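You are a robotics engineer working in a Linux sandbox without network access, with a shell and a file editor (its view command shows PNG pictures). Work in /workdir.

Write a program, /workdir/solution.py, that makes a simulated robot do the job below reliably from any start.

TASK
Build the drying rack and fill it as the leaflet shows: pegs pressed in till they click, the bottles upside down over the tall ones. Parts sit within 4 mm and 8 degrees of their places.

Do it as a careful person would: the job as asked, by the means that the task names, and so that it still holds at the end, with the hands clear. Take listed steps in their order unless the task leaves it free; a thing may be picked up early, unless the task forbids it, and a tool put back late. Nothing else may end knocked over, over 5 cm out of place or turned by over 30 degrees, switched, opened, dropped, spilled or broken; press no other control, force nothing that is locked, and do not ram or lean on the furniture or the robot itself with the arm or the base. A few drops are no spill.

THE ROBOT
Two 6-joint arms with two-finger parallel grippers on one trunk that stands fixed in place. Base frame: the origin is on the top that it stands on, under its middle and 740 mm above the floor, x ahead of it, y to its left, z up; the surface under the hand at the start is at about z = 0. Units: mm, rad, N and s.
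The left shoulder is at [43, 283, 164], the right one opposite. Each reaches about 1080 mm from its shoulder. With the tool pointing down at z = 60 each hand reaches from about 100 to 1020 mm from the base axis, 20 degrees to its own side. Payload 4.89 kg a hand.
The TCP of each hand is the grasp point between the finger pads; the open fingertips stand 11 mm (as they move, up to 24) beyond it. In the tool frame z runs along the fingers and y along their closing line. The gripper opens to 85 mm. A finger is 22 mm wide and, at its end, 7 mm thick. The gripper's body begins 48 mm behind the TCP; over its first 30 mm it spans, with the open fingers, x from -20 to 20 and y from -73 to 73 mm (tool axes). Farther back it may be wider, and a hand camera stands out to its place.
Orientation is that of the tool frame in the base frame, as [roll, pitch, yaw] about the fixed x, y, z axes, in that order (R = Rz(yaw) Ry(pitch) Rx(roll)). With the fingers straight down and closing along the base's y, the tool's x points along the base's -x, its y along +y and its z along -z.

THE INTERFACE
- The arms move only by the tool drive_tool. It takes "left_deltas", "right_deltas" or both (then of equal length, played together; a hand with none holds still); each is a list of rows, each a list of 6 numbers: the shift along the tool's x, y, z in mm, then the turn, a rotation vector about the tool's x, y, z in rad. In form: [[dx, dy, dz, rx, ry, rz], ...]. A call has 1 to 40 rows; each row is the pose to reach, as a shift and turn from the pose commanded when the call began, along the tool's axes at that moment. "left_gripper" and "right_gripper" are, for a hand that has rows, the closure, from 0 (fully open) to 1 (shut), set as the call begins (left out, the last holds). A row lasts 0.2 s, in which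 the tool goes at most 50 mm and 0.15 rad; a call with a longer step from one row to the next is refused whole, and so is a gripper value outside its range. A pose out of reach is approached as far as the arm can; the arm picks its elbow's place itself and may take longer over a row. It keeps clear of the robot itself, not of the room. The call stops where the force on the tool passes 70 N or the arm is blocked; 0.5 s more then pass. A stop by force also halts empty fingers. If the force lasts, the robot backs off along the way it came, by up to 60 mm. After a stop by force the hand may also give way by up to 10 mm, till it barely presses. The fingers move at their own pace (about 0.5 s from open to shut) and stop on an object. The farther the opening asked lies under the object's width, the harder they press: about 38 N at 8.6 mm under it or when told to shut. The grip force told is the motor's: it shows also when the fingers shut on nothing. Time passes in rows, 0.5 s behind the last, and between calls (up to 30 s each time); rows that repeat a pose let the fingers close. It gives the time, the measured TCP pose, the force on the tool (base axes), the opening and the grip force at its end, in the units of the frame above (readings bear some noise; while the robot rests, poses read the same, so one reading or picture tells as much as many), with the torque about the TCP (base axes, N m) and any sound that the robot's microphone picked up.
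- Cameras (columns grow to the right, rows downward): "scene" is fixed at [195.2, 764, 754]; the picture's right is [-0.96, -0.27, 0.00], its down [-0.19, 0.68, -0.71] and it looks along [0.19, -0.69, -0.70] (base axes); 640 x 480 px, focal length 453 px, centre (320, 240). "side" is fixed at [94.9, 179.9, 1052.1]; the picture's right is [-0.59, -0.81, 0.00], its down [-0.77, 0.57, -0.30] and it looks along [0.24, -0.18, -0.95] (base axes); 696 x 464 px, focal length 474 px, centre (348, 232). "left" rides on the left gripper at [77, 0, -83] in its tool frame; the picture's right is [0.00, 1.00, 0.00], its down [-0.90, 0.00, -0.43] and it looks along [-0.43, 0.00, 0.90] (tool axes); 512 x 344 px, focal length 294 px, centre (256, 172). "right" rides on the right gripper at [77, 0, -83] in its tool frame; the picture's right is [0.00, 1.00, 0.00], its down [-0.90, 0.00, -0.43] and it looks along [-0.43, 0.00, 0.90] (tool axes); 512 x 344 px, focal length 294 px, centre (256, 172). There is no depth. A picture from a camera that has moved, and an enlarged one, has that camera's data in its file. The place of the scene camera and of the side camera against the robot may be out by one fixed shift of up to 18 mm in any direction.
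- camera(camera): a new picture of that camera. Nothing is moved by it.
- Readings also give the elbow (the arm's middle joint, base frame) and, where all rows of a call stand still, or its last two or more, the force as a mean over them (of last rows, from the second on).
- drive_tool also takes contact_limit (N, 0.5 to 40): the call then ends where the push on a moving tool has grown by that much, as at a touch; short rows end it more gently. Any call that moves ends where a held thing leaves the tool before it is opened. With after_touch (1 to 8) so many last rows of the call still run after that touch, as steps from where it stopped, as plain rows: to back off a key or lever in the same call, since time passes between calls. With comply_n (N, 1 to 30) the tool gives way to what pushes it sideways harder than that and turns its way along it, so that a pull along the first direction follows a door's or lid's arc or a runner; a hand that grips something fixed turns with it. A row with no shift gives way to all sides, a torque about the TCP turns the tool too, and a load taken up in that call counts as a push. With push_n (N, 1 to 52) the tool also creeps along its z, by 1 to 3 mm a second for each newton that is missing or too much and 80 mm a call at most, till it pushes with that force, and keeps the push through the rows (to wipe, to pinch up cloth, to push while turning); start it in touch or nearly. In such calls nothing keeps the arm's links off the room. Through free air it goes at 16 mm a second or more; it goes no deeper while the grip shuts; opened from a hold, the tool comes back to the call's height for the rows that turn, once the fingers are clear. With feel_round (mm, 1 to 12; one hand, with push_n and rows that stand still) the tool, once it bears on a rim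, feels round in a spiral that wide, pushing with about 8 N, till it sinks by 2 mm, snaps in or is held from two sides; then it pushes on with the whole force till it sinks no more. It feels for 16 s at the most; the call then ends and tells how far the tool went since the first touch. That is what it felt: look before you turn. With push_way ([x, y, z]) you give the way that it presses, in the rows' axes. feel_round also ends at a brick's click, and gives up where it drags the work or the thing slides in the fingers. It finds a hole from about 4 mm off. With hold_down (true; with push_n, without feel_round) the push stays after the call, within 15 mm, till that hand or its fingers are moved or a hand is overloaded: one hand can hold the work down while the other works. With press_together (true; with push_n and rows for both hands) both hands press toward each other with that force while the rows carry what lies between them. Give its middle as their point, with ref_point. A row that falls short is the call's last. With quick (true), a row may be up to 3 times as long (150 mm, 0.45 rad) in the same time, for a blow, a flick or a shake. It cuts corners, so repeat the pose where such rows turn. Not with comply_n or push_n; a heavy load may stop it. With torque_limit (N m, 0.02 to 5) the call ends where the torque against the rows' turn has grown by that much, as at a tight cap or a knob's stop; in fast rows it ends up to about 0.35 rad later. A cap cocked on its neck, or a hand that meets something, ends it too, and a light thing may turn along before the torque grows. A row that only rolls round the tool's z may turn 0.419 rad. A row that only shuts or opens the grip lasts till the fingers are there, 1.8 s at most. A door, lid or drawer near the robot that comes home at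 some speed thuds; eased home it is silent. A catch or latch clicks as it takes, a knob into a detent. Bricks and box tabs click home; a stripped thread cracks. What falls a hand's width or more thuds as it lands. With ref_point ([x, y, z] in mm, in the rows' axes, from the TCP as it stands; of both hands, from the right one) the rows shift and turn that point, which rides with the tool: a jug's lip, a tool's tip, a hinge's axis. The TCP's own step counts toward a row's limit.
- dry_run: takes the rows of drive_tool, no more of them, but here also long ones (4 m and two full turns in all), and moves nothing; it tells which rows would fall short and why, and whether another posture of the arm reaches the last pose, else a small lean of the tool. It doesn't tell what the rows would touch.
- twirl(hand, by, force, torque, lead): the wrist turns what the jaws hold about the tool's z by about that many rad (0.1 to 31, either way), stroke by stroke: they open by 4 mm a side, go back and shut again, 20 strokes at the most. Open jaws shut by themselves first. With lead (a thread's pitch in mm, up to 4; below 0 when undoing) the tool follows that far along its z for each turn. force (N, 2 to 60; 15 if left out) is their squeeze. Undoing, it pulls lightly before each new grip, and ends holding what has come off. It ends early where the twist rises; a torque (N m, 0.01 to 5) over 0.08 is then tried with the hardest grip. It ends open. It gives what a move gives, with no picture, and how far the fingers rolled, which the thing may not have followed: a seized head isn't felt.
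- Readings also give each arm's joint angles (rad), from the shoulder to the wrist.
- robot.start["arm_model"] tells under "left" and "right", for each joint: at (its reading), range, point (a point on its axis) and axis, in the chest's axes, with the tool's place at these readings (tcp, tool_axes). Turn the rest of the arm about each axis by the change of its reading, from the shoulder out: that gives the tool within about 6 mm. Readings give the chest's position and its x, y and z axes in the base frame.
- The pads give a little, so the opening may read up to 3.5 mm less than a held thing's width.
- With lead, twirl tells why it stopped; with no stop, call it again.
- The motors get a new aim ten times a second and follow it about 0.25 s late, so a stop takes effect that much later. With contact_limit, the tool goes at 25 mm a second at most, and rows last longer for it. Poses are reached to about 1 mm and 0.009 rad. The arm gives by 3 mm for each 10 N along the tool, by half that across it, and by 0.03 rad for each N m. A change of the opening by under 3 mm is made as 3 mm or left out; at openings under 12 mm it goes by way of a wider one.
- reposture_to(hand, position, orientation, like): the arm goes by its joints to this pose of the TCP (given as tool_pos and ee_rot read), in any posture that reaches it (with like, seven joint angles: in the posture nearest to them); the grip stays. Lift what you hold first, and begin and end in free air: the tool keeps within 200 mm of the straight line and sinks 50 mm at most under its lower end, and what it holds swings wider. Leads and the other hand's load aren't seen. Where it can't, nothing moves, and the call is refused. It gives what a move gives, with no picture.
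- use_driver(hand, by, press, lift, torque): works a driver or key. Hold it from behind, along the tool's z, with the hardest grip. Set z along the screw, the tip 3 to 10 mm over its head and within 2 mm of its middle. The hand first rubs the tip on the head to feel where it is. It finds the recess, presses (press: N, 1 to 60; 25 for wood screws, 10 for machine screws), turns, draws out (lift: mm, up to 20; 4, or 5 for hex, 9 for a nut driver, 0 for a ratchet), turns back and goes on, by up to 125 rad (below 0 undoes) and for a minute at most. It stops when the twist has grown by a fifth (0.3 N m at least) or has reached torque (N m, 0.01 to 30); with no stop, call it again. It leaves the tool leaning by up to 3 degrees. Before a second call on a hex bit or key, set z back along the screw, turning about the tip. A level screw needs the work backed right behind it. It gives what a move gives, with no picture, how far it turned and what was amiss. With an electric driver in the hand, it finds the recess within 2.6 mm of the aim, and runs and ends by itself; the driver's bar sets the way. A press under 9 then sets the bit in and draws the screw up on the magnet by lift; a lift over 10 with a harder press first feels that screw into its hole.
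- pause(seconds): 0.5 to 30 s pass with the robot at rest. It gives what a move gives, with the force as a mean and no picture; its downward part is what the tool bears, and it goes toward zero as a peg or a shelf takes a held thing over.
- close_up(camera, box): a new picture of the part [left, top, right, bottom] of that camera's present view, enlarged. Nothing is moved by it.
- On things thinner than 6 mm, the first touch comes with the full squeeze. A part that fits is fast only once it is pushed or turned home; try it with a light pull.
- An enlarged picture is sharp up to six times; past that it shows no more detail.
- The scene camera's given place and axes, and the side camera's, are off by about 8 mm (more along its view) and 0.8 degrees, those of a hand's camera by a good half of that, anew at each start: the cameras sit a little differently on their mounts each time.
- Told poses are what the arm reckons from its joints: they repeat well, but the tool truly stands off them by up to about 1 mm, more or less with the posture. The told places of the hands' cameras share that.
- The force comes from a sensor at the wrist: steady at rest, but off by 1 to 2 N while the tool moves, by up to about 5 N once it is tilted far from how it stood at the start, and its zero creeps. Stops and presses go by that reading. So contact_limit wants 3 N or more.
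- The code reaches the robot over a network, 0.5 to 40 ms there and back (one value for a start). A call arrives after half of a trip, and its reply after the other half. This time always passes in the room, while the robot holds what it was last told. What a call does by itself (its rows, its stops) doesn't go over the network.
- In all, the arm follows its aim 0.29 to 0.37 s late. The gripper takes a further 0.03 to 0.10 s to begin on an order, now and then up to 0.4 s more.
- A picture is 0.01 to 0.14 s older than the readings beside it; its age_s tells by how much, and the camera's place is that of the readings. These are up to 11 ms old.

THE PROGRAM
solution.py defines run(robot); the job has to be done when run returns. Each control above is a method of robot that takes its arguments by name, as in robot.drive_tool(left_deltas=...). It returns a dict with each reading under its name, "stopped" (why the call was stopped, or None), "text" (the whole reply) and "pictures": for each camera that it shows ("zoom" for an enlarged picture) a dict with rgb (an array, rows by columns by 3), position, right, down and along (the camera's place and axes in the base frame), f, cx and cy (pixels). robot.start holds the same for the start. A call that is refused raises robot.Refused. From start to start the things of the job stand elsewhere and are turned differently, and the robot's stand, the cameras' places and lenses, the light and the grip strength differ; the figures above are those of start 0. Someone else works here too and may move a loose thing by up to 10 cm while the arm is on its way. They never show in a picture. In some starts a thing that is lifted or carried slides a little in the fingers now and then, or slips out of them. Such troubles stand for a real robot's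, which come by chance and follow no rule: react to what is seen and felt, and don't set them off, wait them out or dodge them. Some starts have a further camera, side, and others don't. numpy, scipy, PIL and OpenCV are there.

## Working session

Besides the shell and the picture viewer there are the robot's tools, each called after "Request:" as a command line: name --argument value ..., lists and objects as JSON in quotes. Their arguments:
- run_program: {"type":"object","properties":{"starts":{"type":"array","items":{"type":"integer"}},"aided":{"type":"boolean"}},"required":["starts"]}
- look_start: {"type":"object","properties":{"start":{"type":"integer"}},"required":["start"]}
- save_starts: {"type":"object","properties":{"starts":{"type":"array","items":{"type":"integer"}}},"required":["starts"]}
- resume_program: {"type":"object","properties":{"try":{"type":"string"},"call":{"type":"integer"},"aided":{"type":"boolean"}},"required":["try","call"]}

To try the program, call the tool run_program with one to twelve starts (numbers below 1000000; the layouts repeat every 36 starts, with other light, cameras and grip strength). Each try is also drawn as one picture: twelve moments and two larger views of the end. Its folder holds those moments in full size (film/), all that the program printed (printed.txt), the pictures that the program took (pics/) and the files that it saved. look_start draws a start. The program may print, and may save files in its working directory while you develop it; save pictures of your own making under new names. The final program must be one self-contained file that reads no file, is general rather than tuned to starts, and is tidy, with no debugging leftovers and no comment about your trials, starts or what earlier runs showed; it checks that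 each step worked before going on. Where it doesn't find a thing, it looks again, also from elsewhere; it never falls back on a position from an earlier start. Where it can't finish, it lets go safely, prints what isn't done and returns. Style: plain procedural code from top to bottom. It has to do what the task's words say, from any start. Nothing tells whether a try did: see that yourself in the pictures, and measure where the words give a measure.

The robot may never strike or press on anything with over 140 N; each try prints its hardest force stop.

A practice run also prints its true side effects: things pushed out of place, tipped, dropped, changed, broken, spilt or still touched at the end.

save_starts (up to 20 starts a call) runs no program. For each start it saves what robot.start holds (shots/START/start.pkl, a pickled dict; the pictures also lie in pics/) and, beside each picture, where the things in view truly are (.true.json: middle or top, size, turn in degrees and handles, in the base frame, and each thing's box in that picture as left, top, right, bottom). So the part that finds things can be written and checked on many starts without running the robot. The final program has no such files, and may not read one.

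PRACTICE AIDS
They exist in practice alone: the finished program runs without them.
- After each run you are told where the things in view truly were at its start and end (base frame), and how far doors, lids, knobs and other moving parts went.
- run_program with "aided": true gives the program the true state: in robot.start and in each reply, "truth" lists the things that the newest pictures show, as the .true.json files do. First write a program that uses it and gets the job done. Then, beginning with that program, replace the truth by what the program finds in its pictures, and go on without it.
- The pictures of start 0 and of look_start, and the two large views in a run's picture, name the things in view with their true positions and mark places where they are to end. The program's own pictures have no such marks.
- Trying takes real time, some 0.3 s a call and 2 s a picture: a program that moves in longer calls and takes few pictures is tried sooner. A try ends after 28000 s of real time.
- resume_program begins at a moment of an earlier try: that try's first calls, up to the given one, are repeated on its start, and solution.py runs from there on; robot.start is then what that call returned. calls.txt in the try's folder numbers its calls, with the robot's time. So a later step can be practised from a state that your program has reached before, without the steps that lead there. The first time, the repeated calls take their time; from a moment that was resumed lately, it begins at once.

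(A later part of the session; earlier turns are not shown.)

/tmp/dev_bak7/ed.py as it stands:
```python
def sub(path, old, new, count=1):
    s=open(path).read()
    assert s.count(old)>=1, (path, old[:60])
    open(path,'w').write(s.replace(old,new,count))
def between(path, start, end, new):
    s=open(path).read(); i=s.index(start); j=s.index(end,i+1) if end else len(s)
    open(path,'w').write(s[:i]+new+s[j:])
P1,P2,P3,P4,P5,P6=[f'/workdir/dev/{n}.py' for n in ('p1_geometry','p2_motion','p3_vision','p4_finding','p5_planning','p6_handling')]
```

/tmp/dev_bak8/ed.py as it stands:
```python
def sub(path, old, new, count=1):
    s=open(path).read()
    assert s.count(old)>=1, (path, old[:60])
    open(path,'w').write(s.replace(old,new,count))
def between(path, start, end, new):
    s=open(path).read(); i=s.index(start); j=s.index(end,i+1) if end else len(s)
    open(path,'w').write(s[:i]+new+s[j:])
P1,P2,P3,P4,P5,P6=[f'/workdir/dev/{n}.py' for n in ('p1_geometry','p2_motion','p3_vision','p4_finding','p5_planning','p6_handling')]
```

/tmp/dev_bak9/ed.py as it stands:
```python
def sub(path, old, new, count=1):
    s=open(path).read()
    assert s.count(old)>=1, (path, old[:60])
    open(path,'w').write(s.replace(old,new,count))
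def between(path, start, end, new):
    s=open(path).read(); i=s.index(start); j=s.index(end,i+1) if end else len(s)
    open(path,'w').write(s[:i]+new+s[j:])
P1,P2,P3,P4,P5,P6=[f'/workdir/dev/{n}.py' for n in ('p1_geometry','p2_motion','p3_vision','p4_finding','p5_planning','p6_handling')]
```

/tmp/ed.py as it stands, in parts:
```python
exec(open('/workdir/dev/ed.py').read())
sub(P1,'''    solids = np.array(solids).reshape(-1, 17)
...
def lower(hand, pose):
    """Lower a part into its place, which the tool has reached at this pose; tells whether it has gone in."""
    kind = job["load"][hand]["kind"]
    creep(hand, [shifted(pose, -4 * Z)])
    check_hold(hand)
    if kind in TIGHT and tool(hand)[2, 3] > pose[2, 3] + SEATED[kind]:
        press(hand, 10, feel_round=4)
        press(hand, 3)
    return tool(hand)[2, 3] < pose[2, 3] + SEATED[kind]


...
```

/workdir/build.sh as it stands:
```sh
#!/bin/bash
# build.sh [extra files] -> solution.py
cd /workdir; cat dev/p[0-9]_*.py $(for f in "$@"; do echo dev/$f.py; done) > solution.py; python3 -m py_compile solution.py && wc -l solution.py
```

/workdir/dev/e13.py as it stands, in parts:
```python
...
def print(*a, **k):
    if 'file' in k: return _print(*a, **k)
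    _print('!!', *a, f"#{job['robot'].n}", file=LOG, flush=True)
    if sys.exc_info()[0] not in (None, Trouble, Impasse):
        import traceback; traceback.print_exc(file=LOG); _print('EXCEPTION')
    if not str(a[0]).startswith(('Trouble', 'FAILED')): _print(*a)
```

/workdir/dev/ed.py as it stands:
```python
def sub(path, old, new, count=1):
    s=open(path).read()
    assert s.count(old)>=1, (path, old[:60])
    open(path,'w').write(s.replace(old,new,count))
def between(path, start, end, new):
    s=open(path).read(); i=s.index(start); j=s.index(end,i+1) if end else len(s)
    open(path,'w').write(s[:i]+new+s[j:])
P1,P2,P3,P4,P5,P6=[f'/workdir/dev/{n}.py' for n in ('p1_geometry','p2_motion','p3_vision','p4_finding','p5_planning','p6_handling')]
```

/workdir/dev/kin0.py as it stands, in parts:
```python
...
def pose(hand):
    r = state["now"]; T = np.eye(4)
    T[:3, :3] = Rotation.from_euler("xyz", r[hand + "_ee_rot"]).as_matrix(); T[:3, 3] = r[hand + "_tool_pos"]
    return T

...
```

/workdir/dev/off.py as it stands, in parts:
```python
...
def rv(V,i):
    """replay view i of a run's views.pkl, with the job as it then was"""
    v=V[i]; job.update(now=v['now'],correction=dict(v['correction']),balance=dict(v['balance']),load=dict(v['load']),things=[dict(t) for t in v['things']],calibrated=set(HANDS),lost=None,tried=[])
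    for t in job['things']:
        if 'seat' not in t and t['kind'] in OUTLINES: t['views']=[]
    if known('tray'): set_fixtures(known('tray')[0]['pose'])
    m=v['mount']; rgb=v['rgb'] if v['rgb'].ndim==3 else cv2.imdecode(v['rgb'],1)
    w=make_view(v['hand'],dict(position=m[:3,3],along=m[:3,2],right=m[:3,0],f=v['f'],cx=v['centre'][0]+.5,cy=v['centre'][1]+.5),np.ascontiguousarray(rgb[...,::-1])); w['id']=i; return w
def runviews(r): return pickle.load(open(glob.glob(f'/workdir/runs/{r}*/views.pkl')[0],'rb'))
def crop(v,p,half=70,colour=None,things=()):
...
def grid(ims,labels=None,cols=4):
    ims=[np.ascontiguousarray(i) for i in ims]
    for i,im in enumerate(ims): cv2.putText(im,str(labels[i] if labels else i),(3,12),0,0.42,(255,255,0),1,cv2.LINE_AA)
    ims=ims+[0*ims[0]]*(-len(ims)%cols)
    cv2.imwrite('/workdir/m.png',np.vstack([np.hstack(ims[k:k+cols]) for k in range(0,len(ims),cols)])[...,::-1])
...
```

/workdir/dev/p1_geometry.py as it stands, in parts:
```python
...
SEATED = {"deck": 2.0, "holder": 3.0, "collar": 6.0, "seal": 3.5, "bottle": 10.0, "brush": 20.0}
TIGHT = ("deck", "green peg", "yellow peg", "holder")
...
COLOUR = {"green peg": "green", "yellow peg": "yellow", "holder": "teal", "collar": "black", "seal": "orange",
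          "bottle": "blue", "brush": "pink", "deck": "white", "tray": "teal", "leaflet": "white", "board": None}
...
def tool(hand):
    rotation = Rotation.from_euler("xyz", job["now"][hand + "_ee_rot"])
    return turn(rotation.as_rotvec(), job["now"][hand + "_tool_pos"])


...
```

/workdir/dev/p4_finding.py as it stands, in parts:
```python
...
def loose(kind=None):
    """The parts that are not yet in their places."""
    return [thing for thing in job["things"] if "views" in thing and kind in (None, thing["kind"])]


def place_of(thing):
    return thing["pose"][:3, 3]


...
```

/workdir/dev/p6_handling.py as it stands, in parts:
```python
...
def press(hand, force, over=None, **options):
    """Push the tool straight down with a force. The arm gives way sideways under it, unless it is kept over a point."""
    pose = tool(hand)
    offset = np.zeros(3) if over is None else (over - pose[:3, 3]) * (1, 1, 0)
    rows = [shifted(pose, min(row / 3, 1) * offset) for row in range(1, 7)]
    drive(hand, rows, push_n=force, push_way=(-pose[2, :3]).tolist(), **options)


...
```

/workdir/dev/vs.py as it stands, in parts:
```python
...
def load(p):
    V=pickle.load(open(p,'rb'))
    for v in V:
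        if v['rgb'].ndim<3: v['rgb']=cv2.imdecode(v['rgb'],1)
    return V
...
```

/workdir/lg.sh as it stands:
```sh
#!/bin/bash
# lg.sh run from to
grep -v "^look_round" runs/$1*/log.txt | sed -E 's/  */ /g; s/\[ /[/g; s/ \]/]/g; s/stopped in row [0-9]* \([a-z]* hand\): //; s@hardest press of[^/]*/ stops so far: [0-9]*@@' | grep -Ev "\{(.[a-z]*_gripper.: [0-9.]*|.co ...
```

Request:
run_program --starts '[36,37,39,40,41,42]' --aided true

```text
start 36: the program ran to its end; ended at 1273 s after 935 calls; force stops 0; side effects: none; picture: runs/036_start36/film.png
truly, at the start (base frame, mm): white peg deck middle [419.0, 346.0, 24.0], turned -104.0 degrees; small blue bottle middle [408.0, -98.0, 62.0], turned 25.0 degrees; small blue bottle middle [431.0, -179.0, 62.0], turned -141.0 degrees; small blue bottle middle [485.0, -287.0, 62.0], turned -132.0 degrees; black collar middle [267.0, 405.0, 15.0], turned 81.0 degrees; orange seal middle [315.0, -100.0, 17.0], turned -90.0 degrees; black collar middle [187.0, 74.0, 13.0], turned 50.0 degrees; orange seal middle [315.0, -175.0, 17.0], turned -90.0 degrees; teal brush holder middle [138.0, -273.0, 31.0], turned 107.0 degrees; pink neck brush middle [382.0, -255.0, 70.0], turned -90.0 degrees; tall green peg middle [230.0, -90.0, 51.0], turned -90.0 degrees; tall green peg middle [230.0, -145.0, 51.0], turned -90.0 degrees; tall green peg middle [230.0, -200.0, 51.0], turned -90.0 degrees; short yellow peg middle [140.0, 319.0, 6.0], turned -157.0 degrees; short yellow peg middle [232.0, 458.0, 12.0], turned 54.0 degrees; short yellow peg middle [177.0, 404.0, 6.0], turned 82.0 degrees
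truly, at the end (base frame, mm): white peg deck middle [317.0, 78.0, 36.0], turned -90.0 degrees; small blue bottle middle [358.0, 162.0, 79.0], turned 153.0 degrees; small blue bottle middle [357.0, 105.0, 79.0], turned -39.0 degrees; small blue bottle middle [357.0, 46.0, 79.0], turned -47.0 degrees; black collar middle [275.0, 105.0, 32.0], turned 23.0 degrees; orange seal middle [276.0, 51.0, 26.0], turned -89.0 degrees; black collar middle [275.0, 159.0, 32.0], turned 95.0 degrees; orange seal middle [274.0, -2.0, 26.0], turned -18.0 degrees; teal brush holder middle [356.0, -7.0, 54.0], turned 136.0 degrees; pink neck brush middle [358.0, -7.0, 91.0], turned -45.0 degrees; tall green peg middle [357.0, 162.0, 67.0], turned -75.0 degrees; tall green peg middle [357.0, 104.0, 67.0], turned -75.0 degrees; tall green peg middle [357.0, 46.0, 67.0], turned -75.0 degrees; short yellow peg middle [275.0, 105.0, 48.0], turned 103.0 degrees; short yellow peg middle [275.0, 51.0, 48.0], turned -11.0 degrees; short yellow peg middle [275.0, -3.0, 48.0], turned 145.0 degrees
Trouble: the yellow peg has slid in the right hand.
Trouble: the left arm was stopped: stopped in row 5 (left hand): the held thing left the tool; the commanded pose is now the measured one.
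Trouble: the yellow peg has slipped out of the left hand.
The rack is built and filled.

start 37: the program ran to its end; ended at 1326 s after 922 calls; force stops 0; side effects: none; picture: runs/036_start37/film.png
truly, at the start (base frame, mm): white peg deck middle [410.0, 250.0, 24.0], turned -90.0 degrees; small blue bottle middle [396.0, -206.0, 62.0], turned 90.0 degrees; small blue bottle middle [384.0, -292.0, 62.0], turned 176.0 degrees; small blue bottle middle [500.0, -360.0, 62.0], turned -74.0 degrees; black collar middle [288.0, 344.0, 15.0], turned 142.0 degrees; orange seal middle [315.0, -200.0, 17.0], turned -90.0 degrees; black collar middle [299.0, 152.0, 15.0], turned -145.0 degrees; orange seal middle [315.0, -275.0, 17.0], turned -90.0 degrees; teal brush holder middle [267.0, -347.0, 37.0], turned 2.0 degrees; pink neck brush middle [382.0, -355.0, 70.0], turned -90.0 degrees; tall green peg middle [230.0, -190.0, 51.0], turned -90.0 degrees; tall green peg middle [230.0, -245.0, 51.0], turned -90.0 degrees; tall green peg middle [230.0, -300.0, 51.0], turned -90.0 degrees; short yellow peg middle [205.0, 241.0, 12.0], turned -101.0 degrees; short yellow peg middle [167.0, 270.0, 6.0], turned 153.0 degrees; short yellow peg middle [165.0, 321.0, 6.0], turned 30.0 degrees
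truly, at the end (base frame, mm): white peg deck middle [317.0, -20.0, 36.0], turned -90.0 degrees; small blue bottle middle [359.0, 65.0, 79.0], turned 31.0 degrees; small blue bottle middle [358.0, 6.0, 79.0], turned -55.0 degrees; small blue bottle middle [357.0, -52.0, 79.0], turned -136.0 degrees; black collar middle [275.0, 7.0, 32.0], turned 112.0 degrees; orange seal middle [275.0, -46.0, 26.0], turned -90.0 degrees; black collar middle [275.0, 60.0, 32.0], turned 156.0 degrees; orange seal middle [275.0, -101.0, 26.0], turned 28.0 degrees; teal brush holder middle [357.0, -105.0, 54.0], turned 3.0 degrees; pink neck brush middle [356.0, -106.0, 91.0], turned -29.0 degrees; tall green peg middle [357.0, 64.0, 67.0], turned -75.0 degrees; tall green peg middle [357.0, 6.0, 67.0], turned -60.0 degrees; tall green peg middle [357.0, -52.0, 67.0], turned -61.0 degrees; short yellow peg middle [275.0, 7.0, 48.0], turned 68.0 degrees; short yellow peg middle [275.0, -47.0, 48.0], turned 150.0 degrees; short yellow peg middle [275.0, -101.0, 48.0], turned -126.0 degrees
Trouble: the collar is no longer where it was.
The rack is built and filled.

start 39: the program ran to its end; ended at 1346 s after 958 calls; force stops 0; side effects: none; picture: runs/036_start39/film.png
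truly, at the start (base frame, mm): white peg deck middle [410.0, 250.0, 24.0], turned -90.0 degrees; small blue bottle middle [446.0, -44.0, 62.0], turned 144.0 degrees; small blue bottle middle [337.0, -414.0, 62.0], turned -76.0 degrees; small blue bottle middle [225.0, -491.0, 21.0], turned -175.0 degrees; black collar middle [289.0, 339.0, 15.0], turned 36.0 degrees; orange seal middle [315.0, -200.0, 17.0], turned -90.0 degrees; black collar middle [215.0, 384.0, 14.0], turned 160.0 degrees; orange seal middle [315.0, -275.0, 17.0], turned -90.0 degrees; teal brush holder middle [248.0, -357.0, 37.0], turned 140.0 degrees; pink neck brush middle [382.0, -355.0, 70.0], turned -90.0 degrees; tall green peg middle [230.0, -190.0, 51.0], turned -90.0 degrees; tall green peg middle [230.0, -245.0, 51.0], turned -90.0 degrees; tall green peg middle [230.0, -300.0, 51.0], turned -90.0 degrees; short yellow peg middle [167.0, 348.0, 6.0], turned 14.0 degrees; short yellow peg middle [174.0, 281.0, 6.0], turned 71.0 degrees; short yellow peg middle [237.0, 321.0, 12.0], turned -152.0 degrees
truly, at the end (base frame, mm): white peg deck middle [318.0, -19.0, 36.0], turned -90.0 degrees; small blue bottle middle [356.0, 64.0, 79.0], turned -25.0 degrees; small blue bottle middle [358.0, 6.0, 79.0], turned -148.0 degrees; small blue bottle middle [357.0, -51.0, 79.0], turned -138.0 degrees; black collar middle [276.0, 62.0, 32.0], turned 52.0 degrees; orange seal middle [276.0, -46.0, 26.0], turned -77.0 degrees; black collar middle [275.0, 8.0, 32.0], turned -103.0 degrees; orange seal middle [276.0, -100.0, 26.0], turned -45.0 degrees; teal brush holder middle [358.0, -104.0, 54.0], turned 125.0 degrees; pink neck brush middle [358.0, -104.0, 91.0], turned -30.0 degrees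; tall green peg middle [358.0, 65.0, 67.0], turned -75.0 degrees; tall green peg middle [358.0, 7.0, 67.0], turned -60.0 degrees; tall green peg middle [358.0, -51.0, 67.0], turned -75.0 degrees; short yellow peg middle [276.0, -100.0, 48.0], turned 47.0 degrees; short yellow peg middle [276.0, 8.0, 48.0], turned -3.0 degrees; short yellow peg middle [276.0, -46.0, 48.0], turned -121.0 degrees
Trouble: the holder lies otherwise than it seemed.
Trouble: the right arm was stopped: stopped in row 12 (right hand): the held thing left the tool; the commanded pose is now the measured one.
Trouble: the bottle has slipped out of the right hand.
The rack is built and filled.

start 40: the program ran to its end; ended at 1317 s after 929 calls; force stops 0; side effects: none; picture: runs/036_start40/film.png
truly, at the start (base frame, mm): white peg deck middle [428.0, 426.0, 24.0], turned 90.0 degrees; small blue bottle middle [467.0, 61.0, 62.0], turned -142.0 degrees; small blue bottle middle [377.0, -267.0, 62.0], turned -175.0 degrees; small blue bottle middle [455.0, -175.0, 62.0], turned 57.0 degrees; black collar middle [182.0, 451.0, 13.0], turned -102.0 degrees; orange seal middle [315.0, -50.0, 17.0], turned -90.0 degrees; black collar middle [299.0, 365.0, 15.0], turned -100.0 degrees; orange seal middle [315.0, -125.0, 17.0], turned -90.0 degrees; teal brush holder middle [214.0, -237.0, 37.0], turned 89.0 degrees; pink neck brush middle [382.0, -205.0, 70.0], turned -90.0 degrees; tall green peg middle [230.0, -40.0, 51.0], turned -90.0 degrees; tall green peg middle [230.0, -95.0, 51.0], turned -90.0 degrees; tall green peg middle [230.0, -150.0, 51.0], turned -90.0 degrees; short yellow peg middle [304.0, 507.0, 12.0], turned -9.0 degrees; short yellow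 peg middle [212.0, 398.0, 12.0], turned -72.0 degrees; short yellow peg middle [272.0, 428.0, 12.0], turned 71.0 degrees
truly, at the end (base frame, mm): white peg deck middle [320.0, 128.0, 36.0], turned -90.0 degrees; small blue bottle middle [359.0, 213.0, 79.0], turned -114.0 degrees; small blue bottle middle [361.0, 96.0, 79.0], turned 174.0 degrees; small blue bottle middle [360.0, 154.0, 79.0], turned -71.0 degrees; black collar middle [278.0, 155.0, 32.0], turned 8.0 degrees; orange seal middle [278.0, 101.0, 26.0], turned -93.0 degrees; black collar middle [277.0, 209.0, 32.0], turned -100.0 degrees; orange seal middle [278.0, 48.0, 26.0], turned -73.0 degrees; teal brush holder middle [361.0, 43.0, 54.0], turned 118.0 degrees; pink neck brush middle [360.0, 43.0, 91.0], turned -59.0 degrees; tall green peg middle [359.0, 213.0, 67.0], turned -90.0 degrees; tall green peg middle [360.0, 155.0, 67.0], turned -75.0 degrees; tall green peg middle [360.0, 97.0, 67.0], turned -76.0 degrees; short yellow peg middle [278.0, 155.0, 48.0], turned 56.0 degrees; short yellow peg middle [278.0, 47.0, 48.0], turned -37.0 degrees; short yellow peg middle [277.0, 209.0, 48.0], turned 25.0 degrees
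Trouble: there is no free way for the right arm.
The rack is built and filled.

start 41: the program ran to its end; ended at 1386 s after 979 calls; force stops 0; side effects: none; picture: runs/036_start41/film.png
truly, at the start (base frame, mm): white peg deck middle [439.0, 277.0, 24.0], turned 0.0 degrees; small blue bottle middle [414.0, -200.0, 62.0], turned -104.0 degrees; small blue bottle middle [443.0, -321.0, 62.0], turned -169.0 degrees; small blue bottle middle [453.0, -417.0, 62.0], turned 120.0 degrees; black collar middle [165.0, 292.0, 9.0], turned -57.0 degrees; orange seal middle [315.0, -200.0, 17.0], turned -90.0 degrees; black collar middle [292.0, 170.0, 15.0], turned -176.0 degrees; orange seal middle [315.0, -275.0, 17.0], turned -90.0 degrees; teal brush holder middle [235.0, -411.0, 37.0], turned 85.0 degrees; pink neck brush middle [382.0, -355.0, 70.0], turned -90.0 degrees; tall green peg middle [230.0, -190.0, 51.0], turned -90.0 degrees; tall green peg middle [230.0, -245.0, 51.0], turned -90.0 degrees; tall green peg middle [230.0, -300.0, 51.0], turned -90.0 degrees; short yellow peg middle [275.0, 236.0, 12.0], turned 161.0 degrees; short yellow peg middle [172.0, 366.0, 6.0], turned 79.0 degrees; short yellow peg middle [262.0, 347.0, 12.0], turned 38.0 degrees
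truly, at the end (base frame, mm): white peg deck middle [317.0, -25.0, 36.0], turned -90.0 degrees; small blue bottle middle [359.0, 59.0, 79.0], turned -152.0 degrees; small blue bottle middle [358.0, 1.0, 79.0], turned -42.0 degrees; small blue bottle middle [358.0, -58.0, 79.0], turned 14.0 degrees; black collar middle [276.0, 3.0, 32.0], turned -102.0 degrees; orange seal middle [275.0, -53.0, 26.0], turned -63.0 degrees; black collar middle [276.0, 56.0, 32.0], turned 169.0 degrees; orange seal middle [274.0, -106.0, 26.0], turned -67.0 degrees; teal brush holder middle [356.0, -110.0, 54.0], turned 119.0 degrees; pink neck brush middle [357.0, -111.0, 91.0], turned -30.0 degrees; tall green peg middle [358.0, 58.0, 67.0], turned -76.0 degrees; tall green peg middle [357.0, 0.0, 67.0], turned -61.0 degrees; tall green peg middle [357.0, -58.0, 67.0], turned -61.0 degrees; short yellow peg middle [275.0, 2.0, 48.0], turned 166.0 degrees; short yellow peg middle [274.0, -106.0, 48.0], turned -61.0 degrees; short yellow peg middle [275.0, -52.0, 48.0], turned -148.0 degrees
Trouble: the deck has slid in the left hand.
Trouble: the yellow peg was missed by the fingers.
Trouble: the collar is no longer where it was.
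Trouble: the bottle lies otherwise than it seemed.
The rack is built and filled.

start 42: the program ran to its end; ended at 1441 s after 1019 calls; force stops 0; side effects: none; picture: runs/036_start42/film.png
truly, at the start (base frame, mm): white peg deck middle [410.0, 300.0, 24.0], turned -90.0 degrees; small blue bottle middle [486.0, 21.0, 62.0], turned 96.0 degrees; small blue bottle middle [385.0, -228.0, 62.0], turned -174.0 degrees; small blue bottle middle [423.0, -437.0, 21.0], turned -171.0 degrees; black collar middle [281.0, 375.0, 15.0], turned -173.0 degrees; orange seal middle [315.0, -150.0, 17.0], turned -90.0 degrees; black collar middle [185.0, 30.0, 13.0], turned 143.0 degrees; orange seal middle [315.0, -225.0, 17.0], turned -90.0 degrees; teal brush holder middle [126.0, -244.0, 31.0], turned -91.0 degrees; pink neck brush middle [382.0, -305.0, 70.0], turned -90.0 degrees; tall green peg middle [230.0, -140.0, 51.0], turned -90.0 degrees; tall green peg middle [230.0, -195.0, 51.0], turned -90.0 degrees; tall green peg middle [230.0, -250.0, 51.0], turned -90.0 degrees; short yellow peg middle [236.0, 320.0, 12.0], turned -60.0 degrees; short yellow peg middle [196.0, 399.0, 12.0], turned 107.0 degrees; short yellow peg middle [228.0, 367.0, 12.0], turned 61.0 degrees
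truly, at the end (base frame, mm): white peg deck middle [317.0, 33.0, 36.0], turned -91.0 degrees; small blue bottle middle [358.0, 117.0, 79.0], turned 53.0 degrees; small blue bottle middle [357.0, 58.0, 79.0], turned -22.0 degrees; small blue bottle middle [357.0, 0.0, 79.0], turned -121.0 degrees; black collar middle [275.0, 60.0, 32.0], turned -146.0 degrees; orange seal middle [274.0, 6.0, 26.0], turned -91.0 degrees; black collar middle [276.0, 114.0, 32.0], turned 147.0 degrees; orange seal middle [274.0, -47.0, 26.0], turned -63.0 degrees; teal brush holder middle [356.0, -52.0, 54.0], turned -59.0 degrees; pink neck brush middle [356.0, -52.0, 91.0], turned -46.0 degrees; tall green peg middle [358.0, 116.0, 67.0], turned -76.0 degrees; tall green peg middle [358.0, 58.0, 67.0], turned -76.0 degrees; tall green peg middle [357.0, 0.0, 67.0], turned -60.0 degrees; short yellow peg middle [275.0, 6.0, 48.0], turned -34.0 degrees; short yellow peg middle [275.0, 61.0, 49.0], turned 83.0 degrees; short yellow peg middle [274.0, -48.0, 48.0], turned 4.0 degrees
Trouble: the deck is no longer where it was.
Trouble: the collar was missed by the fingers.
Trouble: the seal lies otherwise than it seemed.
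Trouble: the bottle lies otherwise than it seemed.
The rack is built and filled.
```

```bash
cd /workdir; grep -n "measure_tray\|refit_deck\|seated deck\|!!\|^checkpoint" runs/036_start41/log.txt | sed -E 's/  */ /g' | awk '/refit_deck/{n++; if(n%2==0) next} {print}' | cut -c1-110 | head -50; ./lg.sh 036_start41 14 32; ls runs/036_start41 runs/036_start41/film
```

```text
7: fit measure_tray tray v[6] [319.74 -19.66 0.01] d[-0.02 -0.01 0.01] 0.0deg m0.94 s0.94 
19:!! Trouble: the deck has slid in the left hand. #66
25: fit is_seated deck v[13] [320.41 -20.86 23.61] d[ 0.67 -1.2 -0. ] 0.0deg m0.91 s0.80 
26: seated deck (0, 0) True
27:checkpoint 0 call 84 time 72.8
41:checkpoint surveyed call 166 time 141.4
54: fit refit_deck deck v[35] [320.79 -20.49 23.61] d[-0.31 0.38 0.01] 0.0deg m0.89 s0.57 
62:checkpoint 1 call 205 time 196.2
85:checkpoint 2 call 243 time 252.8
98: fit refit_deck deck v[47] [318.59 -20.69 23.62] d[-1.56 -0.51 0. ] 0.0deg m0.91 s0.67 
110:checkpoint 3 call 290 time 340.0
142:checkpoint 4 call 351 time 453.1
158: fit refit_deck deck v[63] [318.05 -17.75 23.62] d[0.96 2.19 0.01] 0.0deg m0.75 s0.78 
168:checkpoint 5 call 400 time 525.9
193:checkpoint 6 call 447 time 591.4
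219:!! Trouble: the yellow peg was missed by the fingers. #504
237: fit refit_deck deck v[89] [318.17 -20.1 23.63] d[ 0.05 -0.88 0. ] 0.0deg m0.84 s0.66 
246:checkpoint 7 call 558 time 782.3
265: fit refit_deck deck v[97] [317.88 -24.79 23.64] d[-0.42 -3.62 0.01] 0.0deg m0.78 s0.61 
268:checkpoint 8 call 604 time 854.3
275:!! Trouble: the collar is no longer where it was. #615
293: fit refit_deck deck v[108] [316.61 -24.77 23.62] d[-0.26 -0.16 -0.01] 0.0deg m0.77 s0.68 
296:checkpoint 9 call 658 time 913.0
312: fit refit_deck deck v[115] [317.32 -25.2 23.61] d[ 0.01 -0.4 0. ] 0.0deg m0.80 s0.54 
315:checkpoint 10 call 697 time 975.7
330: fit refit_deck deck v[121] [317.67 -25.13 23.62] d[-0.27 0.02 0.01] 0.0deg m0.78 s0.52 
333:checkpoint 11 call 732 time 1017.7
348: fit refit_deck deck v[127] [317.6 -24.79 23.63] d[-0.11 0.15 0.01] 0.0deg m0.79 s0.40 
351:checkpoint 12 call 769 time 1076.5
370: fit refit_deck deck v[136] [316.76 -24.64 23.64] d[ 0.19 -0.02 0.01] 0.0deg m0.72 s0.46 
373:checkpoint 13 call 821 time 1157.3
383:!! Trouble: the bottle lies otherwise than it seemed. #834
402: fit refit_deck deck v[149] [316.99 -24.84 23.65] d[-0.06 -0.32 0. ] 0.0deg m0.68 s0.39 
405:checkpoint 14 call 881 time 1246.8
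424: fit refit_deck deck v[158] [317.05 -24.94 23.66] d[ 0.07 -0.16 0. ] 0.0deg m0.66 s0.38 
427:checkpoint 15 call 932 time 1325.7
443: fit refit_deck deck v[165] [317.5 -24.93 23.68] d[-0.14 -0.09 0.01] 0.0deg m0.74 s0.30 
446:checkpoint 16 call 967 time 1371.5
451: fit refit_deck deck v[166] [316.87 -24.7 23.68] d[-0.01 0.01 0. ] 0.0deg m0.83 s0.28 
457: fit refit_deck deck v[166] [316.88 -24.69 23.68] d[0. 0.01 0. ] 0.0deg m0.83 s0.28 
463: fit refit_deck deck v[166] [316.87 -24.7 23.69] d[-0.01 -0.01 0. ] 0.0deg m0.84 s0.28 
469: fit refit_deck deck v[166] [316.87 -24.7 23.69] d[-0.01 -0. 0. ] 0.0deg m0.84 s0.28 
475: fit refit_deck deck v[167] [317.49 -24.89 23.7 ] d[ 0.62 -0.2 0.01] 0.0deg m0.79 s0.21 
479:!! The rack is built and filled. #979
14: fit take deck v[7, 9, 10] [438.81 276.99 11.34] d[-0.07 -0.05 0.1] 0.0deg m0.92 s0.85 
15: close left True err [0.1 0.08 0.02] gap 8.0 grip 41.2 F [0.0, 0.0, 2.3]
16:put ['left', (0, 0)] #61 t53
17: fit check_grip deck v[11] [318.59 -18.78 133.29] d[0. 0.7 -4.45] 0.4deg m0.84 s0.63 
18: fit find_in_hand deck v[11] [318.6 -18.84 133.05] d[0.01 0.65 -4.69] 0.3deg m0.87 s0.63 
19:!! Trouble: the deck has slid in the left hand. #66
20:put ['left', (0, 0)] #66 t56
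21: fit check_grip deck v[12] [320.22 -18.63 139.98] d[-0.27 0.13 -0.26] 0.1deg m0.88 s0.63 
22: fit find_in_hand deck v[12] [320.2 -18.63 139.97] d[-0.29 0.13 -0.27] 0.1deg m0.88 s0.63 
23: #77 left {'contact_limit': 5.0} pos [318.7 -21. 61.] F [0.2 -0.1 0.2] gap 8.0 grip 42.0 | touch
24: let go at [320.26 -20.61 22.87] tilt 0.1 lean 1 F [0.2, -0.1, 0.2]
25: fit is_seated deck v[13] [320.41 -20.86 23.61] d[0.67 -1.2 -0.] 0.0deg m0.91 s0.80 
26: seated deck (0, 0) True
27:checkpoint 0 call 84 time 72.8
28:calibrate ['left'] #84 t73
29: fit calibrate deck v[14, 15, 16, 17] [320.79 -20.54 23.55] d[0.07 0.11 -0.05] 0.0deg m0.91 s1.00 [2.02 1.84 1.33 0.26 -0.27 -0.33]
30:calibrate ['right'] #105 t92
31: fit calibrate deck v[18, 19, 20, 21] [321.1 -20.87 23.6] d[-0. 0. 0.] 0.0deg m0.93 s1.00 [-0.55 3.52 6.21 0.11 -0.06 0.29]
32:survey [] #126 t112
runs/036_start41:
calls.txt
cp_0.pkl
cp_1.pkl
cp_10.pkl
cp_11.pkl
cp_12.pkl
cp_13.pkl
cp_14.pkl
cp_15.pkl
cp_16.pkl
cp_2.pkl
cp_3.pkl
cp_4.pkl
cp_5.pkl
cp_6.pkl
cp_7.pkl
cp_8.pkl
cp_9.pkl
cp_surveyed.pkl
film
film.png
log.txt
pics
printed.txt
solution.py
views.pkl

runs/036_start41/film:
00_0s.png
01_43s.png
02_94s.png
03_148s.png
04_211s.png
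05_331s.png
06_457s.png
07_703s.png
08_824s.png
09_969s.png
10_1210s.png
11_1386s.png
```

```bash
cd /workdir && ./lg.sh 036_start41 232 266 | cut -c1-150
```

```text
232:hand_over ['left'] #529 t738
233: fit find_in_hand yellow peg v[86, 87] [307.08 154.2 259.52] d[-0.02 0.28 -0.12] 0.5deg m0.86 s0.59 
234: close right True err [-0.42 0.37 -0.72] gap 12.4 grip 41.8 F [-0.5, 0.0, 1.7]
235:put ['right', (-42, -81)] #538 t756
236: fit check_grip yellow peg v[88] [276.96 -101.22 163.82] d[0.36 0.29 0.14] 0.6deg m0.80 s0.43 
237: fit refit_deck deck v[89] [318.17 -20.1 23.63] d[0.05 -0.88 0.] 0.0deg m0.84 s0.66 
238: aim [276.64 -101. 79.53] [276.7 -101.8 104.8] [0.4 0.7 1.1]
239: #550 right {'contact_limit': 5.0} pos [276.6 -101.3 85.5] F [0.4 -0.5 0.4] gap 12.4 grip 41.8 | touch
240: #551 right {'push_n': 10} pos [276.9 -101.1 84.6] F [-0.9 -1.5 9.4] gap 12.4 grip 41.6 | 
241: #552 right {'push_n': 17} pos [277.2 -100.5 83.6] F [-0.4 -2.1 16.8] gap 12.4 grip 41.8 | 
242: #553 right {'push_n': 24} pos [277.2 -101. 79.5] F [-2.1 -0.8 25.] gap 12.4 grip 41.8 | heard: snap
243: #554 right {'push_n': 14} pos [276.9 -101.1 79.6] F [1.9 0.6 16.] gap 12.4 grip 41.8 | 
244: #555 right {'push_n': 3} pos [275.9 -101.8 79.6] F [2. 1.8 2.5] gap 12.4 grip 41.5 | 
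245: let go at [276.02 -102.17 47.69] tilt 0.1 lean 1 F [2.0, 1.8, 2.5]
246:checkpoint 7 call 558 time 782.3
247:take ['holder', (40, -85)] #558 t782
248: plan holder [234.96 -411.23 36.31] z[-0.01 0.01 1.] m0.84: right put lean 15 pitch 15 grip [1.75 0. 4.7] open 40.5
249: scan v90 right {'holder': 1, 'collar': 2, 'seal': 2, 'bottle': 3, 'brush': 1}
250: scan v91 right {'holder': 1, 'collar': 2, 'seal': 2, 'bottle': 3, 'brush': 1}
251: plan holder [234.61 -410.99 36.69] z[-0. 0.01 1.] m0.70: right put lean 15 pitch 15 grip [1.75 0. 4.7] open 40.5
252: scan v92 right {'holder': 1, 'collar': 2, 'seal': 2, 'bottle': 3, 'brush': 1}
253: fit take holder v[93] [235.67 -410.31 38.83] d[0.38 0.26 1.28] 1.4deg m0.94 s1.00 
254: fit take holder v[91, 93] [235.4 -410.5 37.86] d[0.11 0.07 0.32] 0.5deg m0.70 s1.00 
255: fit take holder v[94] [237.07 -409.74 37.32] d[1.67 0.76 -0.54] 3.7deg m0.68 s1.00 
256: fit take holder v[91, 93, 94] [235.54 -410.33 37.72] d[0.13 0.17 -0.14] 0.6deg m0.69 s1.00 
257: close right True err [-0.74 -0.25 0.1] gap 32.0 grip 24.2 F [0.8, 0.1, 0.3]
258:put ['right', (40, -85)] #583 t816
259: fit check_grip holder v[95] [374.79 -89.78 166.9] d[-0.6 -0.83 -0.18] 0.4deg m0.82 s0.54 
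260: fit refit_deck deck v[96] [318.3 -21.16 23.63] d[0.13 -1.06 0.] 0.0deg m0.83 s0.66 
261: #595 right {'contact_limit': 5.0} pos [360.8 -103.5 61.6] F [1.7 0.5 0.1] gap 32.0 grip 24.6 | touch
262: #596 right {'push_n': 10, 'feel_round': 4} pos [358.8 -107.2 58.5] F [4.8 -4.3 8.1] gap 31.6 grip 24.4 | the right tool went since the first touc
263: #597 right {'push_n': 3} pos [358.7 -106.7 58.5] F [5.9 -2.7 2.3] gap 31.6 grip 24.7 | 
264: let go at [356.33 -109.38 54.69] tilt 0.5 lean 15 F [5.9, -2.7, 2.3]
265: fit refit_deck deck v[97] [317.88 -24.79 23.64] d[-0.42 -3.62 0.01] 0.0deg m0.78 s0.61 
266: fit is_seated holder v[97] [356.31 -110.11 54.38] d[-0.71 0.08 0.01] 0.0deg m0.86 s0.88 
```

```bash
cd /workdir && python3 -c "
import cv2
a=cv2.imread('runs/036_start41/film.png'); cv2.imwrite('m.png',cv2.resize(a[660:920,130:560],None,fx=2.6,fy=2.6,interpolation=cv2.INTER_CUBIC))"
```

```text
(no output)
```

View /workdir/m.png

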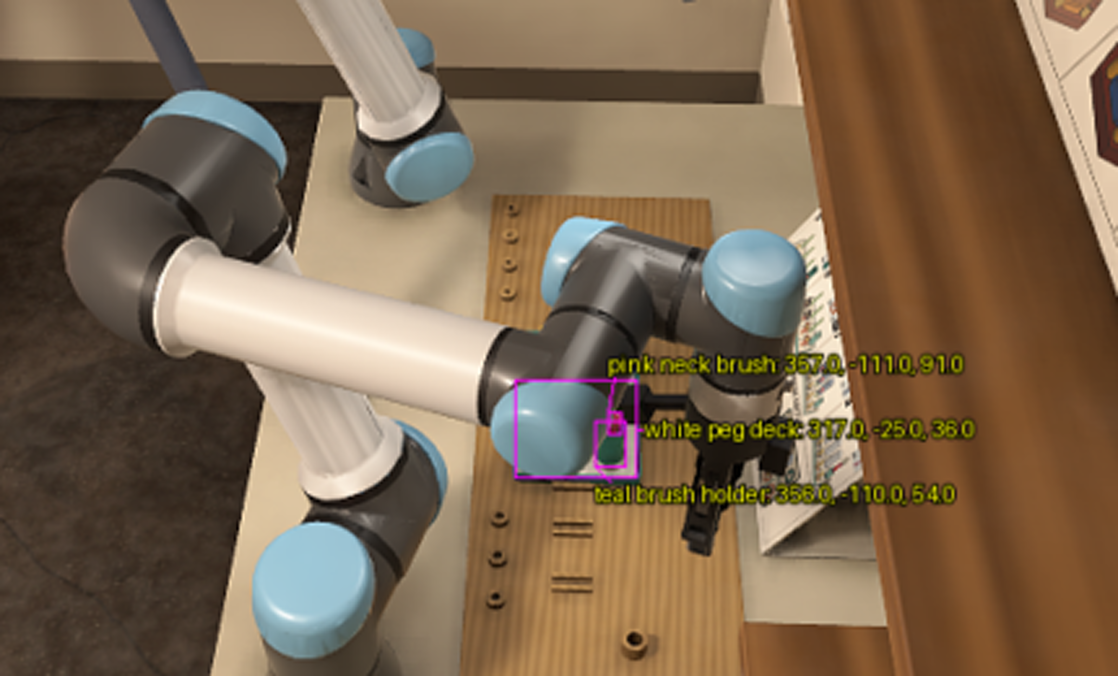

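```bash
cd /workdir && for d in runs/03[1-6]*; do awk -v d=${d##*/} '/^put/{p=$0} /^take/{k=$2 $3} /feel_round/{printf "%s %s: ", d, k; sub(/.*pos/,"pos"); gsub(/  +/," "); print substr($0,1,230)}' $d/log.txt; done | grep -v "031_start[47] " | sed 's/the [a-z]* tool went since the first touch//'; python3 - <<'E'
import pickle,numpy as np
for c in (7,8,9,12,16):
    n,st=pickle.load(open(f'/workdir/runs/036_start41/cp_{c}.pkl','rb')); print(c,st['board'][:2,3].round(1))
E
```

```text
031_start19 ['greenpeg',: pos [356.7 -54.1 77.5] F [-1.5 1.6 7.4] gap 12.8 grip 41.6 | : [-1.9, 0.9, -3.4]
031_start2 ['yellowpeg',: pos [276.5 108.8 84.5] F [-1.8 -1.3 7.7] gap 12.5 grip 41.8 | : [0.4, 0.9, -1.6]
031_start2 ['yellowpeg',: pos [279.1 -0.3 86. ] F [3.8 0.3 7.5] gap 12.5 grip 41.7 | : [3.0, -1.7, -2.8]
031_start9 ['yellowpeg',: pos [276.1 -2.9 85.5] F [-2.8 -1.8 7.4] gap 12.4 grip 43.4 | : [-0.8, 0.4, -2.9]
031_start9 ['holder',(40,: pos [357.8 -5.1 58.5] F [-2.3 -0.1 10.3] gap 32.1 grip 32.8 | : [-0.7, -0.9, -0.3]
032_start10 ['holder',(40,: pos [ 360.2 -210.3 59.4] F [3.2 4.1 4.8] gap 32.3 grip 33.8 | : [-0.2, -1.7, -3.6]
032_start17 ['yellowpeg',: pos [275.7 51.6 81.1] F [-3.2 -0.5 7.9] gap 12.4 grip 36.8 | : [1.2, 1.4, -0.3]
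033_start11 ['yellowpeg',: pos [275.4 -44.8 84.9] F [-4.5 -1.3 7.8] gap 12.5 grip 30.9 | : [0.0, 0.9, -1.1]
034_start29 ['deck',(0,: pose is now the measured one
034_start29 ['greenpeg',: pos [357.2 4.2 85.5] F [2.5 0.8 6. ] gap 12.7 grip 32.9 | : [-0.4, -0.9, -1.5]
034_start30 ['greenpeg',: pos [359.2 -53.3 77.7] F [0. 0.9 8.6] gap 12.7 grip 28.7 | : [-0.7, -0.2, -5.5]
034_start31 ['yellowpeg',: pos [277.2 7.6 81.4] F [-2.2 0.7 8.1] gap 12.5 grip 33.9 | : [0.5, 0.9, -1.8]
034_start35 ['greenpeg',: pose is now the measured one
036_start36 ['yellowpeg',: pos [273.8 104.9 77.8] F [ 0. -3.5 7. ] gap 12.3 grip 31.6 | : [-1.3, 0.7, 0.0]
036_start37 ['yellowpeg',: pos [276. 61.5 85.7] F [-2.2 -0.6 7.5] gap 12.5 grip 33.5 | : [0.5, 1.3, -0.8]
036_start41 ['yellowpeg',: pos [274.2 61.4 85.8] F [ 1. -2.8 6.4] gap 12.4 grip 41.6 | : [-0.6, 0.9, -0.2]
036_start41 ['holder',(40,: pos [ 358.8 -107.2 58.5] F [ 4.8 -4.3 8.1] gap 31.6 grip 24.4 | : [-2.2, -3.7, -0.2]
036_start42 ['greenpeg',: pos [357.2 -0.2 78.9] F [ 0.5 -3.5 9.7] gap 12.9 grip 39.4 | : [-0.7, 1.4, -0.2]
036_start42 ['yellowpeg',: pos [275.6 5.5 84.5] F [-2.9 -1. 10. ] gap 12.2 grip 39.4 | : [0.4, 0.7, -1.8]
036_start42 ['holder',(40,: pos [357. -53.7 60.1] F [ 1.3 -0.2 6.2] gap 33.2 grip 27.2 | : [0.0, -1.0, -0.2]
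7 [318.7 -19.3]
8 [319.4 -19.9]
9 [318.3 -24.1]
12 [319.  -23.6]
16 [320.3 -23.7]
```

```bash
cd /workdir && python3 - <<'E'
import sys; sys.path.insert(0,'/workdir/dev')
from ed import *
sub(P6,'''    if kind in TIGHT and tool(hand)[2, 3] > pose[2, 3] + SEATED[kind]:
        press(hand, 10, feel_round=4)
        press(hand, 3)
''','''    for means in ({"over": pose[:3, 3]}, {"feel_round": 4}) if kind in TIGHT else ():
        if tool(hand)[2, 3] > pose[2, 3] + SEATED[kind]:
            press(hand, 10, **means)
            press(hand, 3)
''')
E
for s in 37 39 40 41 42; do echo == $s; n=$(grep -n '!! Trouble' runs/036_start$s/log.txt | grep -v "slid\|slipped\|stopped" | cut -d: -f1); for k in $n; do ./lg.sh 036_start$s $((k-4)) $k | cut -c1-140; echo; done; done
```

```text
== 37
238:checkpoint 8 call 536 time 753.1
239:take ['collar', (-42, 81)] #536 t753
240: plan collar [302.15 158.24 11.66] z[0.01 0.01 1.] m0.62: left put lean 1 pitch 0 grip [0. 0. 17.47] open 47.4
241: scan v87 left {'collar': 2, 'seal': 2, 'bottle': 3, 'brush': 2}
242:!! Trouble: the collar is no longer where it was. #541

== 39
231: fit take holder v[87, 89] [247.59 -357.04 34.75] d[0.14 -0.02 -0.61] 0.3deg m0.56 s1.00 
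232: fit take holder v[90] [247.52 -356.85 37.57] d[-0.07 0.18 2.81] 1.8deg m0.81 s1.00 
233: fit take holder v[87, 89, 90] [247.79 -356.93 35.77] d[0.2 0.11 1.02] 0.9deg m0.61 s1.00 
234: upended holder
235:!! Trouble: the holder lies otherwise than it seemed. #542

== 40
267:take ['collar', (-42, 27)] #599 t780
268: plan collar [183.32 451.71 12.41] z[-0.18 -0.01 0.98] m0.83: right put lean 21 pitch 30 grip [4.5 0. 15.26] open 43.9
269: scan v99 right {'collar': 1, 'seal': 2, 'bottle': 3, 'brush': 1}
270: plan collar [182.52 451.85 11.66] z[-0.17 -0.01 0.99] m0.74: right put lean 21 pitch 30 grip [4.5 0. 15.26] open 43.9
271:!! Trouble: there is no free way for the right arm. #607

== 41
215: fit take yellow peg v[76, 77, 79] [444.17 180.01 12.76] d[0. -0.07 0.04] 0.1deg m0.91 s1.00 
216: fit take yellow peg v[80] [444.19 180. 12.69] d[0.02 -0.01 -0.07] 0.4deg m0.95 s1.00 
217: fit take yellow peg v[76, 77, 79, 80] [444.18 180.01 12.75] d[0. -0. -0.01] 0.1deg m0.92 s1.00 
218: close left False err [0.18 0.18 0.39] gap 0.0 grip 32.6 F [-0.5, -0.2, 0.3]
219:!! Trouble: the yellow peg was missed by the fingers. #504

271: scan v98 left {'collar': 2, 'seal': 2, 'bottle': 3, 'brush': 1}
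272: plan collar [292.18 170.45 15.] z[-0. -0. 1.] m0.55: left put lean 0 pitch 0 grip [0. 0. 13.47] open 47.4
273: scan v99 left {'collar': 2, 'seal': 2, 'bottle': 3, 'brush': 1}
274: fit take collar v[100] [292.72 168.86 13.18] d[0.54 -1.59 -1.82] 1.3deg m0.43 s1.00 
275:!! Trouble: the collar is no longer where it was. #615

379: fit take bottle v[139] [441.9 -325.22 62.57] d[-0.62 -1.09 0.26] 1.3deg m0.84 s1.00 
380: fit take bottle v[137, 139] [442.17 -325.23 62.36] d[-0.34 -1.1 0.05] 1.3deg m0.81 s1.00 
381: fit take bottle v[140] [441.79 -325.25 62.51] d[-0.38 -0.02 0.16] 0.2deg m0.85 s1.00 
382: fit take bottle v[137, 139, 140] [442.1 -325.24 62.29] d[-0.06 -0. -0.06] 0.0deg m0.82 s1.00 
383:!! Trouble: the bottle lies otherwise than it seemed. #834

== 42
10: scan v8 left {'yellow peg': 3, 'collar': 1, 'deck': 1}
11: fit take deck v[9] [410.16 299.54 11.12] d[0.2 -0.41 -0.61] 0.5deg m0.87 s0.81 
12: fit take deck v[7, 9] [409.97 299.94 11.72] d[0.01 -0.01 -0.02] 0.0deg m0.85 s0.97 
13: fit take deck v[10] [410.16 299.2 11.65] d[0.19 -0.74 -0.06] 1.1deg m0.09 s0.78 
14:!! Trouble: the deck is no longer where it was. #55

310: fit take collar v[107] [184.33 31.98 5.43] d[0.73 -0.22 0.09] 1.0deg m0.57 s1.00 
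311: fit take collar v[106, 107] [183.71 32.27 5.93] d[0.11 0.07 0.59] 0.8deg m0.59 s1.00 
312: #659 left {'contact_limit': 5.0} pos [180.5 29.4 27.3] F [-0.3 0.9 0.7] gap 47.2 grip 0.2 | touch
313: close left False err [-1.06 -0.6 -3.3] gap 47.2 grip 0.2 F [-0.3, 0.9, 0.7]
314:!! Trouble: the collar was missed by the fingers. #661

360: fit take seal v[125] [309.84 -147.6 18.17] d[-0.77 0.32 0.87] 1.3deg m0.96 s1.00 
361: fit take seal v[89, 123, 125] [310.27 -147.67 16.86] d[-0.34 0.25 -0.44] 0.8deg m0.66 s1.00 
362: fit take seal v[126] [310.03 -148.01 17.46] d[-0.24 -0.34 0.6] 1.2deg m0.96 s1.00 
363: fit take seal v[89, 123, 125, 126] [310.28 -147.77 16.87] d[0. -0.1 0.01] 0.6deg m0.72 s1.00 
364:!! Trouble: the seal lies otherwise than it seemed. #753

406: fit take bottle v[141] [481.97 22.05 62.72] d[-1.45 -0.92 0.63] 1.8deg m0.80 s1.00 
407: fit take bottle v[141] [481.89 22.08 62.91] d[-1.53 -0.89 0.83] 1.8deg m0.79 s1.00 
408: fit take bottle v[142] [482.04 22.21 62.85] d[0.15 0.13 -0.07] 0.2deg m0.76 s1.00 
409: fit take bottle v[141, 142] [481.97 22.14 62.85] d[0.08 0.06 -0.06] 0.1deg m0.77 s1.00 
410:!! Trouble: the bottle lies otherwise than it seemed. #831
```

```bash
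cd /workdir && ./lg.sh 036_start41 208 213 | cut -c1-150; ./lg.sh 036_start41 220 224 | cut -c1-150;  ./lg.sh 036_start42 15 19 | cut -c1-150; cat > /tmp/b9.py <<'E'
exec(open('/workdir/dev/off.py').read())
ims=[];L=[]
for r,ids,c,k,h in (('036_start41',[80,81],(444,180,13),'yellow peg',60),('036_start41',[98,100],(292,170,15),'collar',50),('036_start42',[104,105,106,107],(185,30,13),'collar',50),('036_start37',[87,88],(382,-355,70),'brush',120),('036_start39',[87,88],(248,-357,37),'holder',60)):
    V=runviews(r)
    for i in ids:
        v=rv(V,i); ims.append(crop(v,np.array(c),h,COLOUR[k],loose(k))); L.append(f'{r[-2:]} {i}')
        if k=='brush': print([(place_of(b),b['pose'][:3,2],b['match']) for b in loose(k)])
grid([cv2.resize(i,None,fx=1.3,fy=1.3) for i in ims],L,3)
E
python3 /tmp/b9.py
```

```text
208: scan v76 left {'yellow peg': 1, 'holder': 1, 'collar': 2, 'seal': 2, 'bottle': 3, 'brush': 1}
209:take ['yellow peg', (-42, -81)] #481 t668
210: plan yellow peg [444.15 179.86 12.5] z[-0.5 0.87 0.] m0.86: left hand over lean 0 pitch 90 grip [6. 0. 19.19] open 21.0
211: scan v77 left {'yellow peg': 1, 'holder': 1, 'collar': 2, 'seal': 2, 'bottle': 3, 'brush': 1}
212: plan yellow peg [444.24 180.1 12.5] z[-0.51 0.86 -0.] m0.88: left hand over lean 0 pitch 90 grip [6. 0. 19.19] open 21.0
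213: scan v78 left {'yellow peg': 1, 'holder': 1, 'collar': 2, 'seal': 2, 'bottle': 3, 'brush': 1}
220:survey [] #504 t711
221: scan v81 left {'yellow peg': 1, 'holder': 1, 'collar': 2, 'seal': 2, 'bottle': 3, 'brush': 1}
222:take ['yellow peg', (-42, -81)] #509 t713
223: plan yellow peg [461.15 87.22 12.5] z[-0.45 0.89 0.] m0.85: left hand over lean 0 pitch 90 grip [6. 0. 19.19] open 21.0
224: scan v82 left {'yellow peg': 1, 'holder': 1, 'collar': 2, 'seal': 2, 'bottle': 3, 'brush': 1}
15:survey [] #56 t46
16: scan v11 left {'yellow peg': 4, 'collar': 1, 'deck': 1}
17:take ['deck', (0, 0)] #61 t49
18: plan deck [429.53 276.72 12.1] z[-0. -0. 1.] m0.90: left put lean 0 pitch 0 grip [0. 1.8 33.18] open 16.4
19: fit measure_tray tray v[12] [319.85 29.66 -0.01] d[0.01 0.03 -0.01] 0.0deg m0.95 s1.00 
[(array([ 387.55, -356.87,   67.08]), array([ 0.06, -0.03,  1.  ]), np.float64(0.685764725898848)), (array([ 430.64, -281.24,   18.01]), array([0.56, 0.82, 0.04]), np.float64(0.5758965918704432))]
[(array([ 387.55, -356.87,   67.08]), array([ 0.06, -0.03,  1.  ]), np.float64(0.685764725898848)), (array([ 430.64, -281.24,   18.01]), array([0.56, 0.82, 0.04]), np.float64(0.5758965918704432))]
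```

View /workdir/m.png

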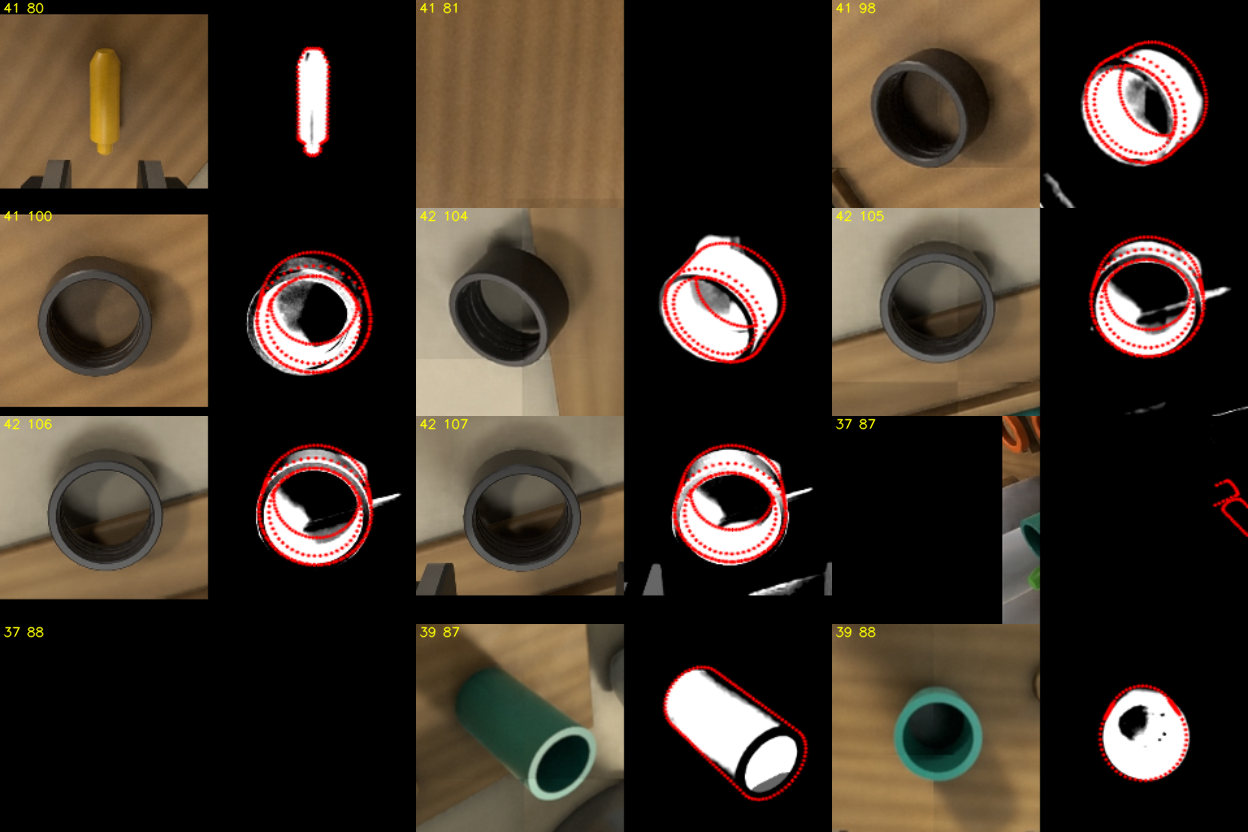

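```bash
cd /workdir && ./build.sh dbg e7
```

```text
2282 solution.py
```

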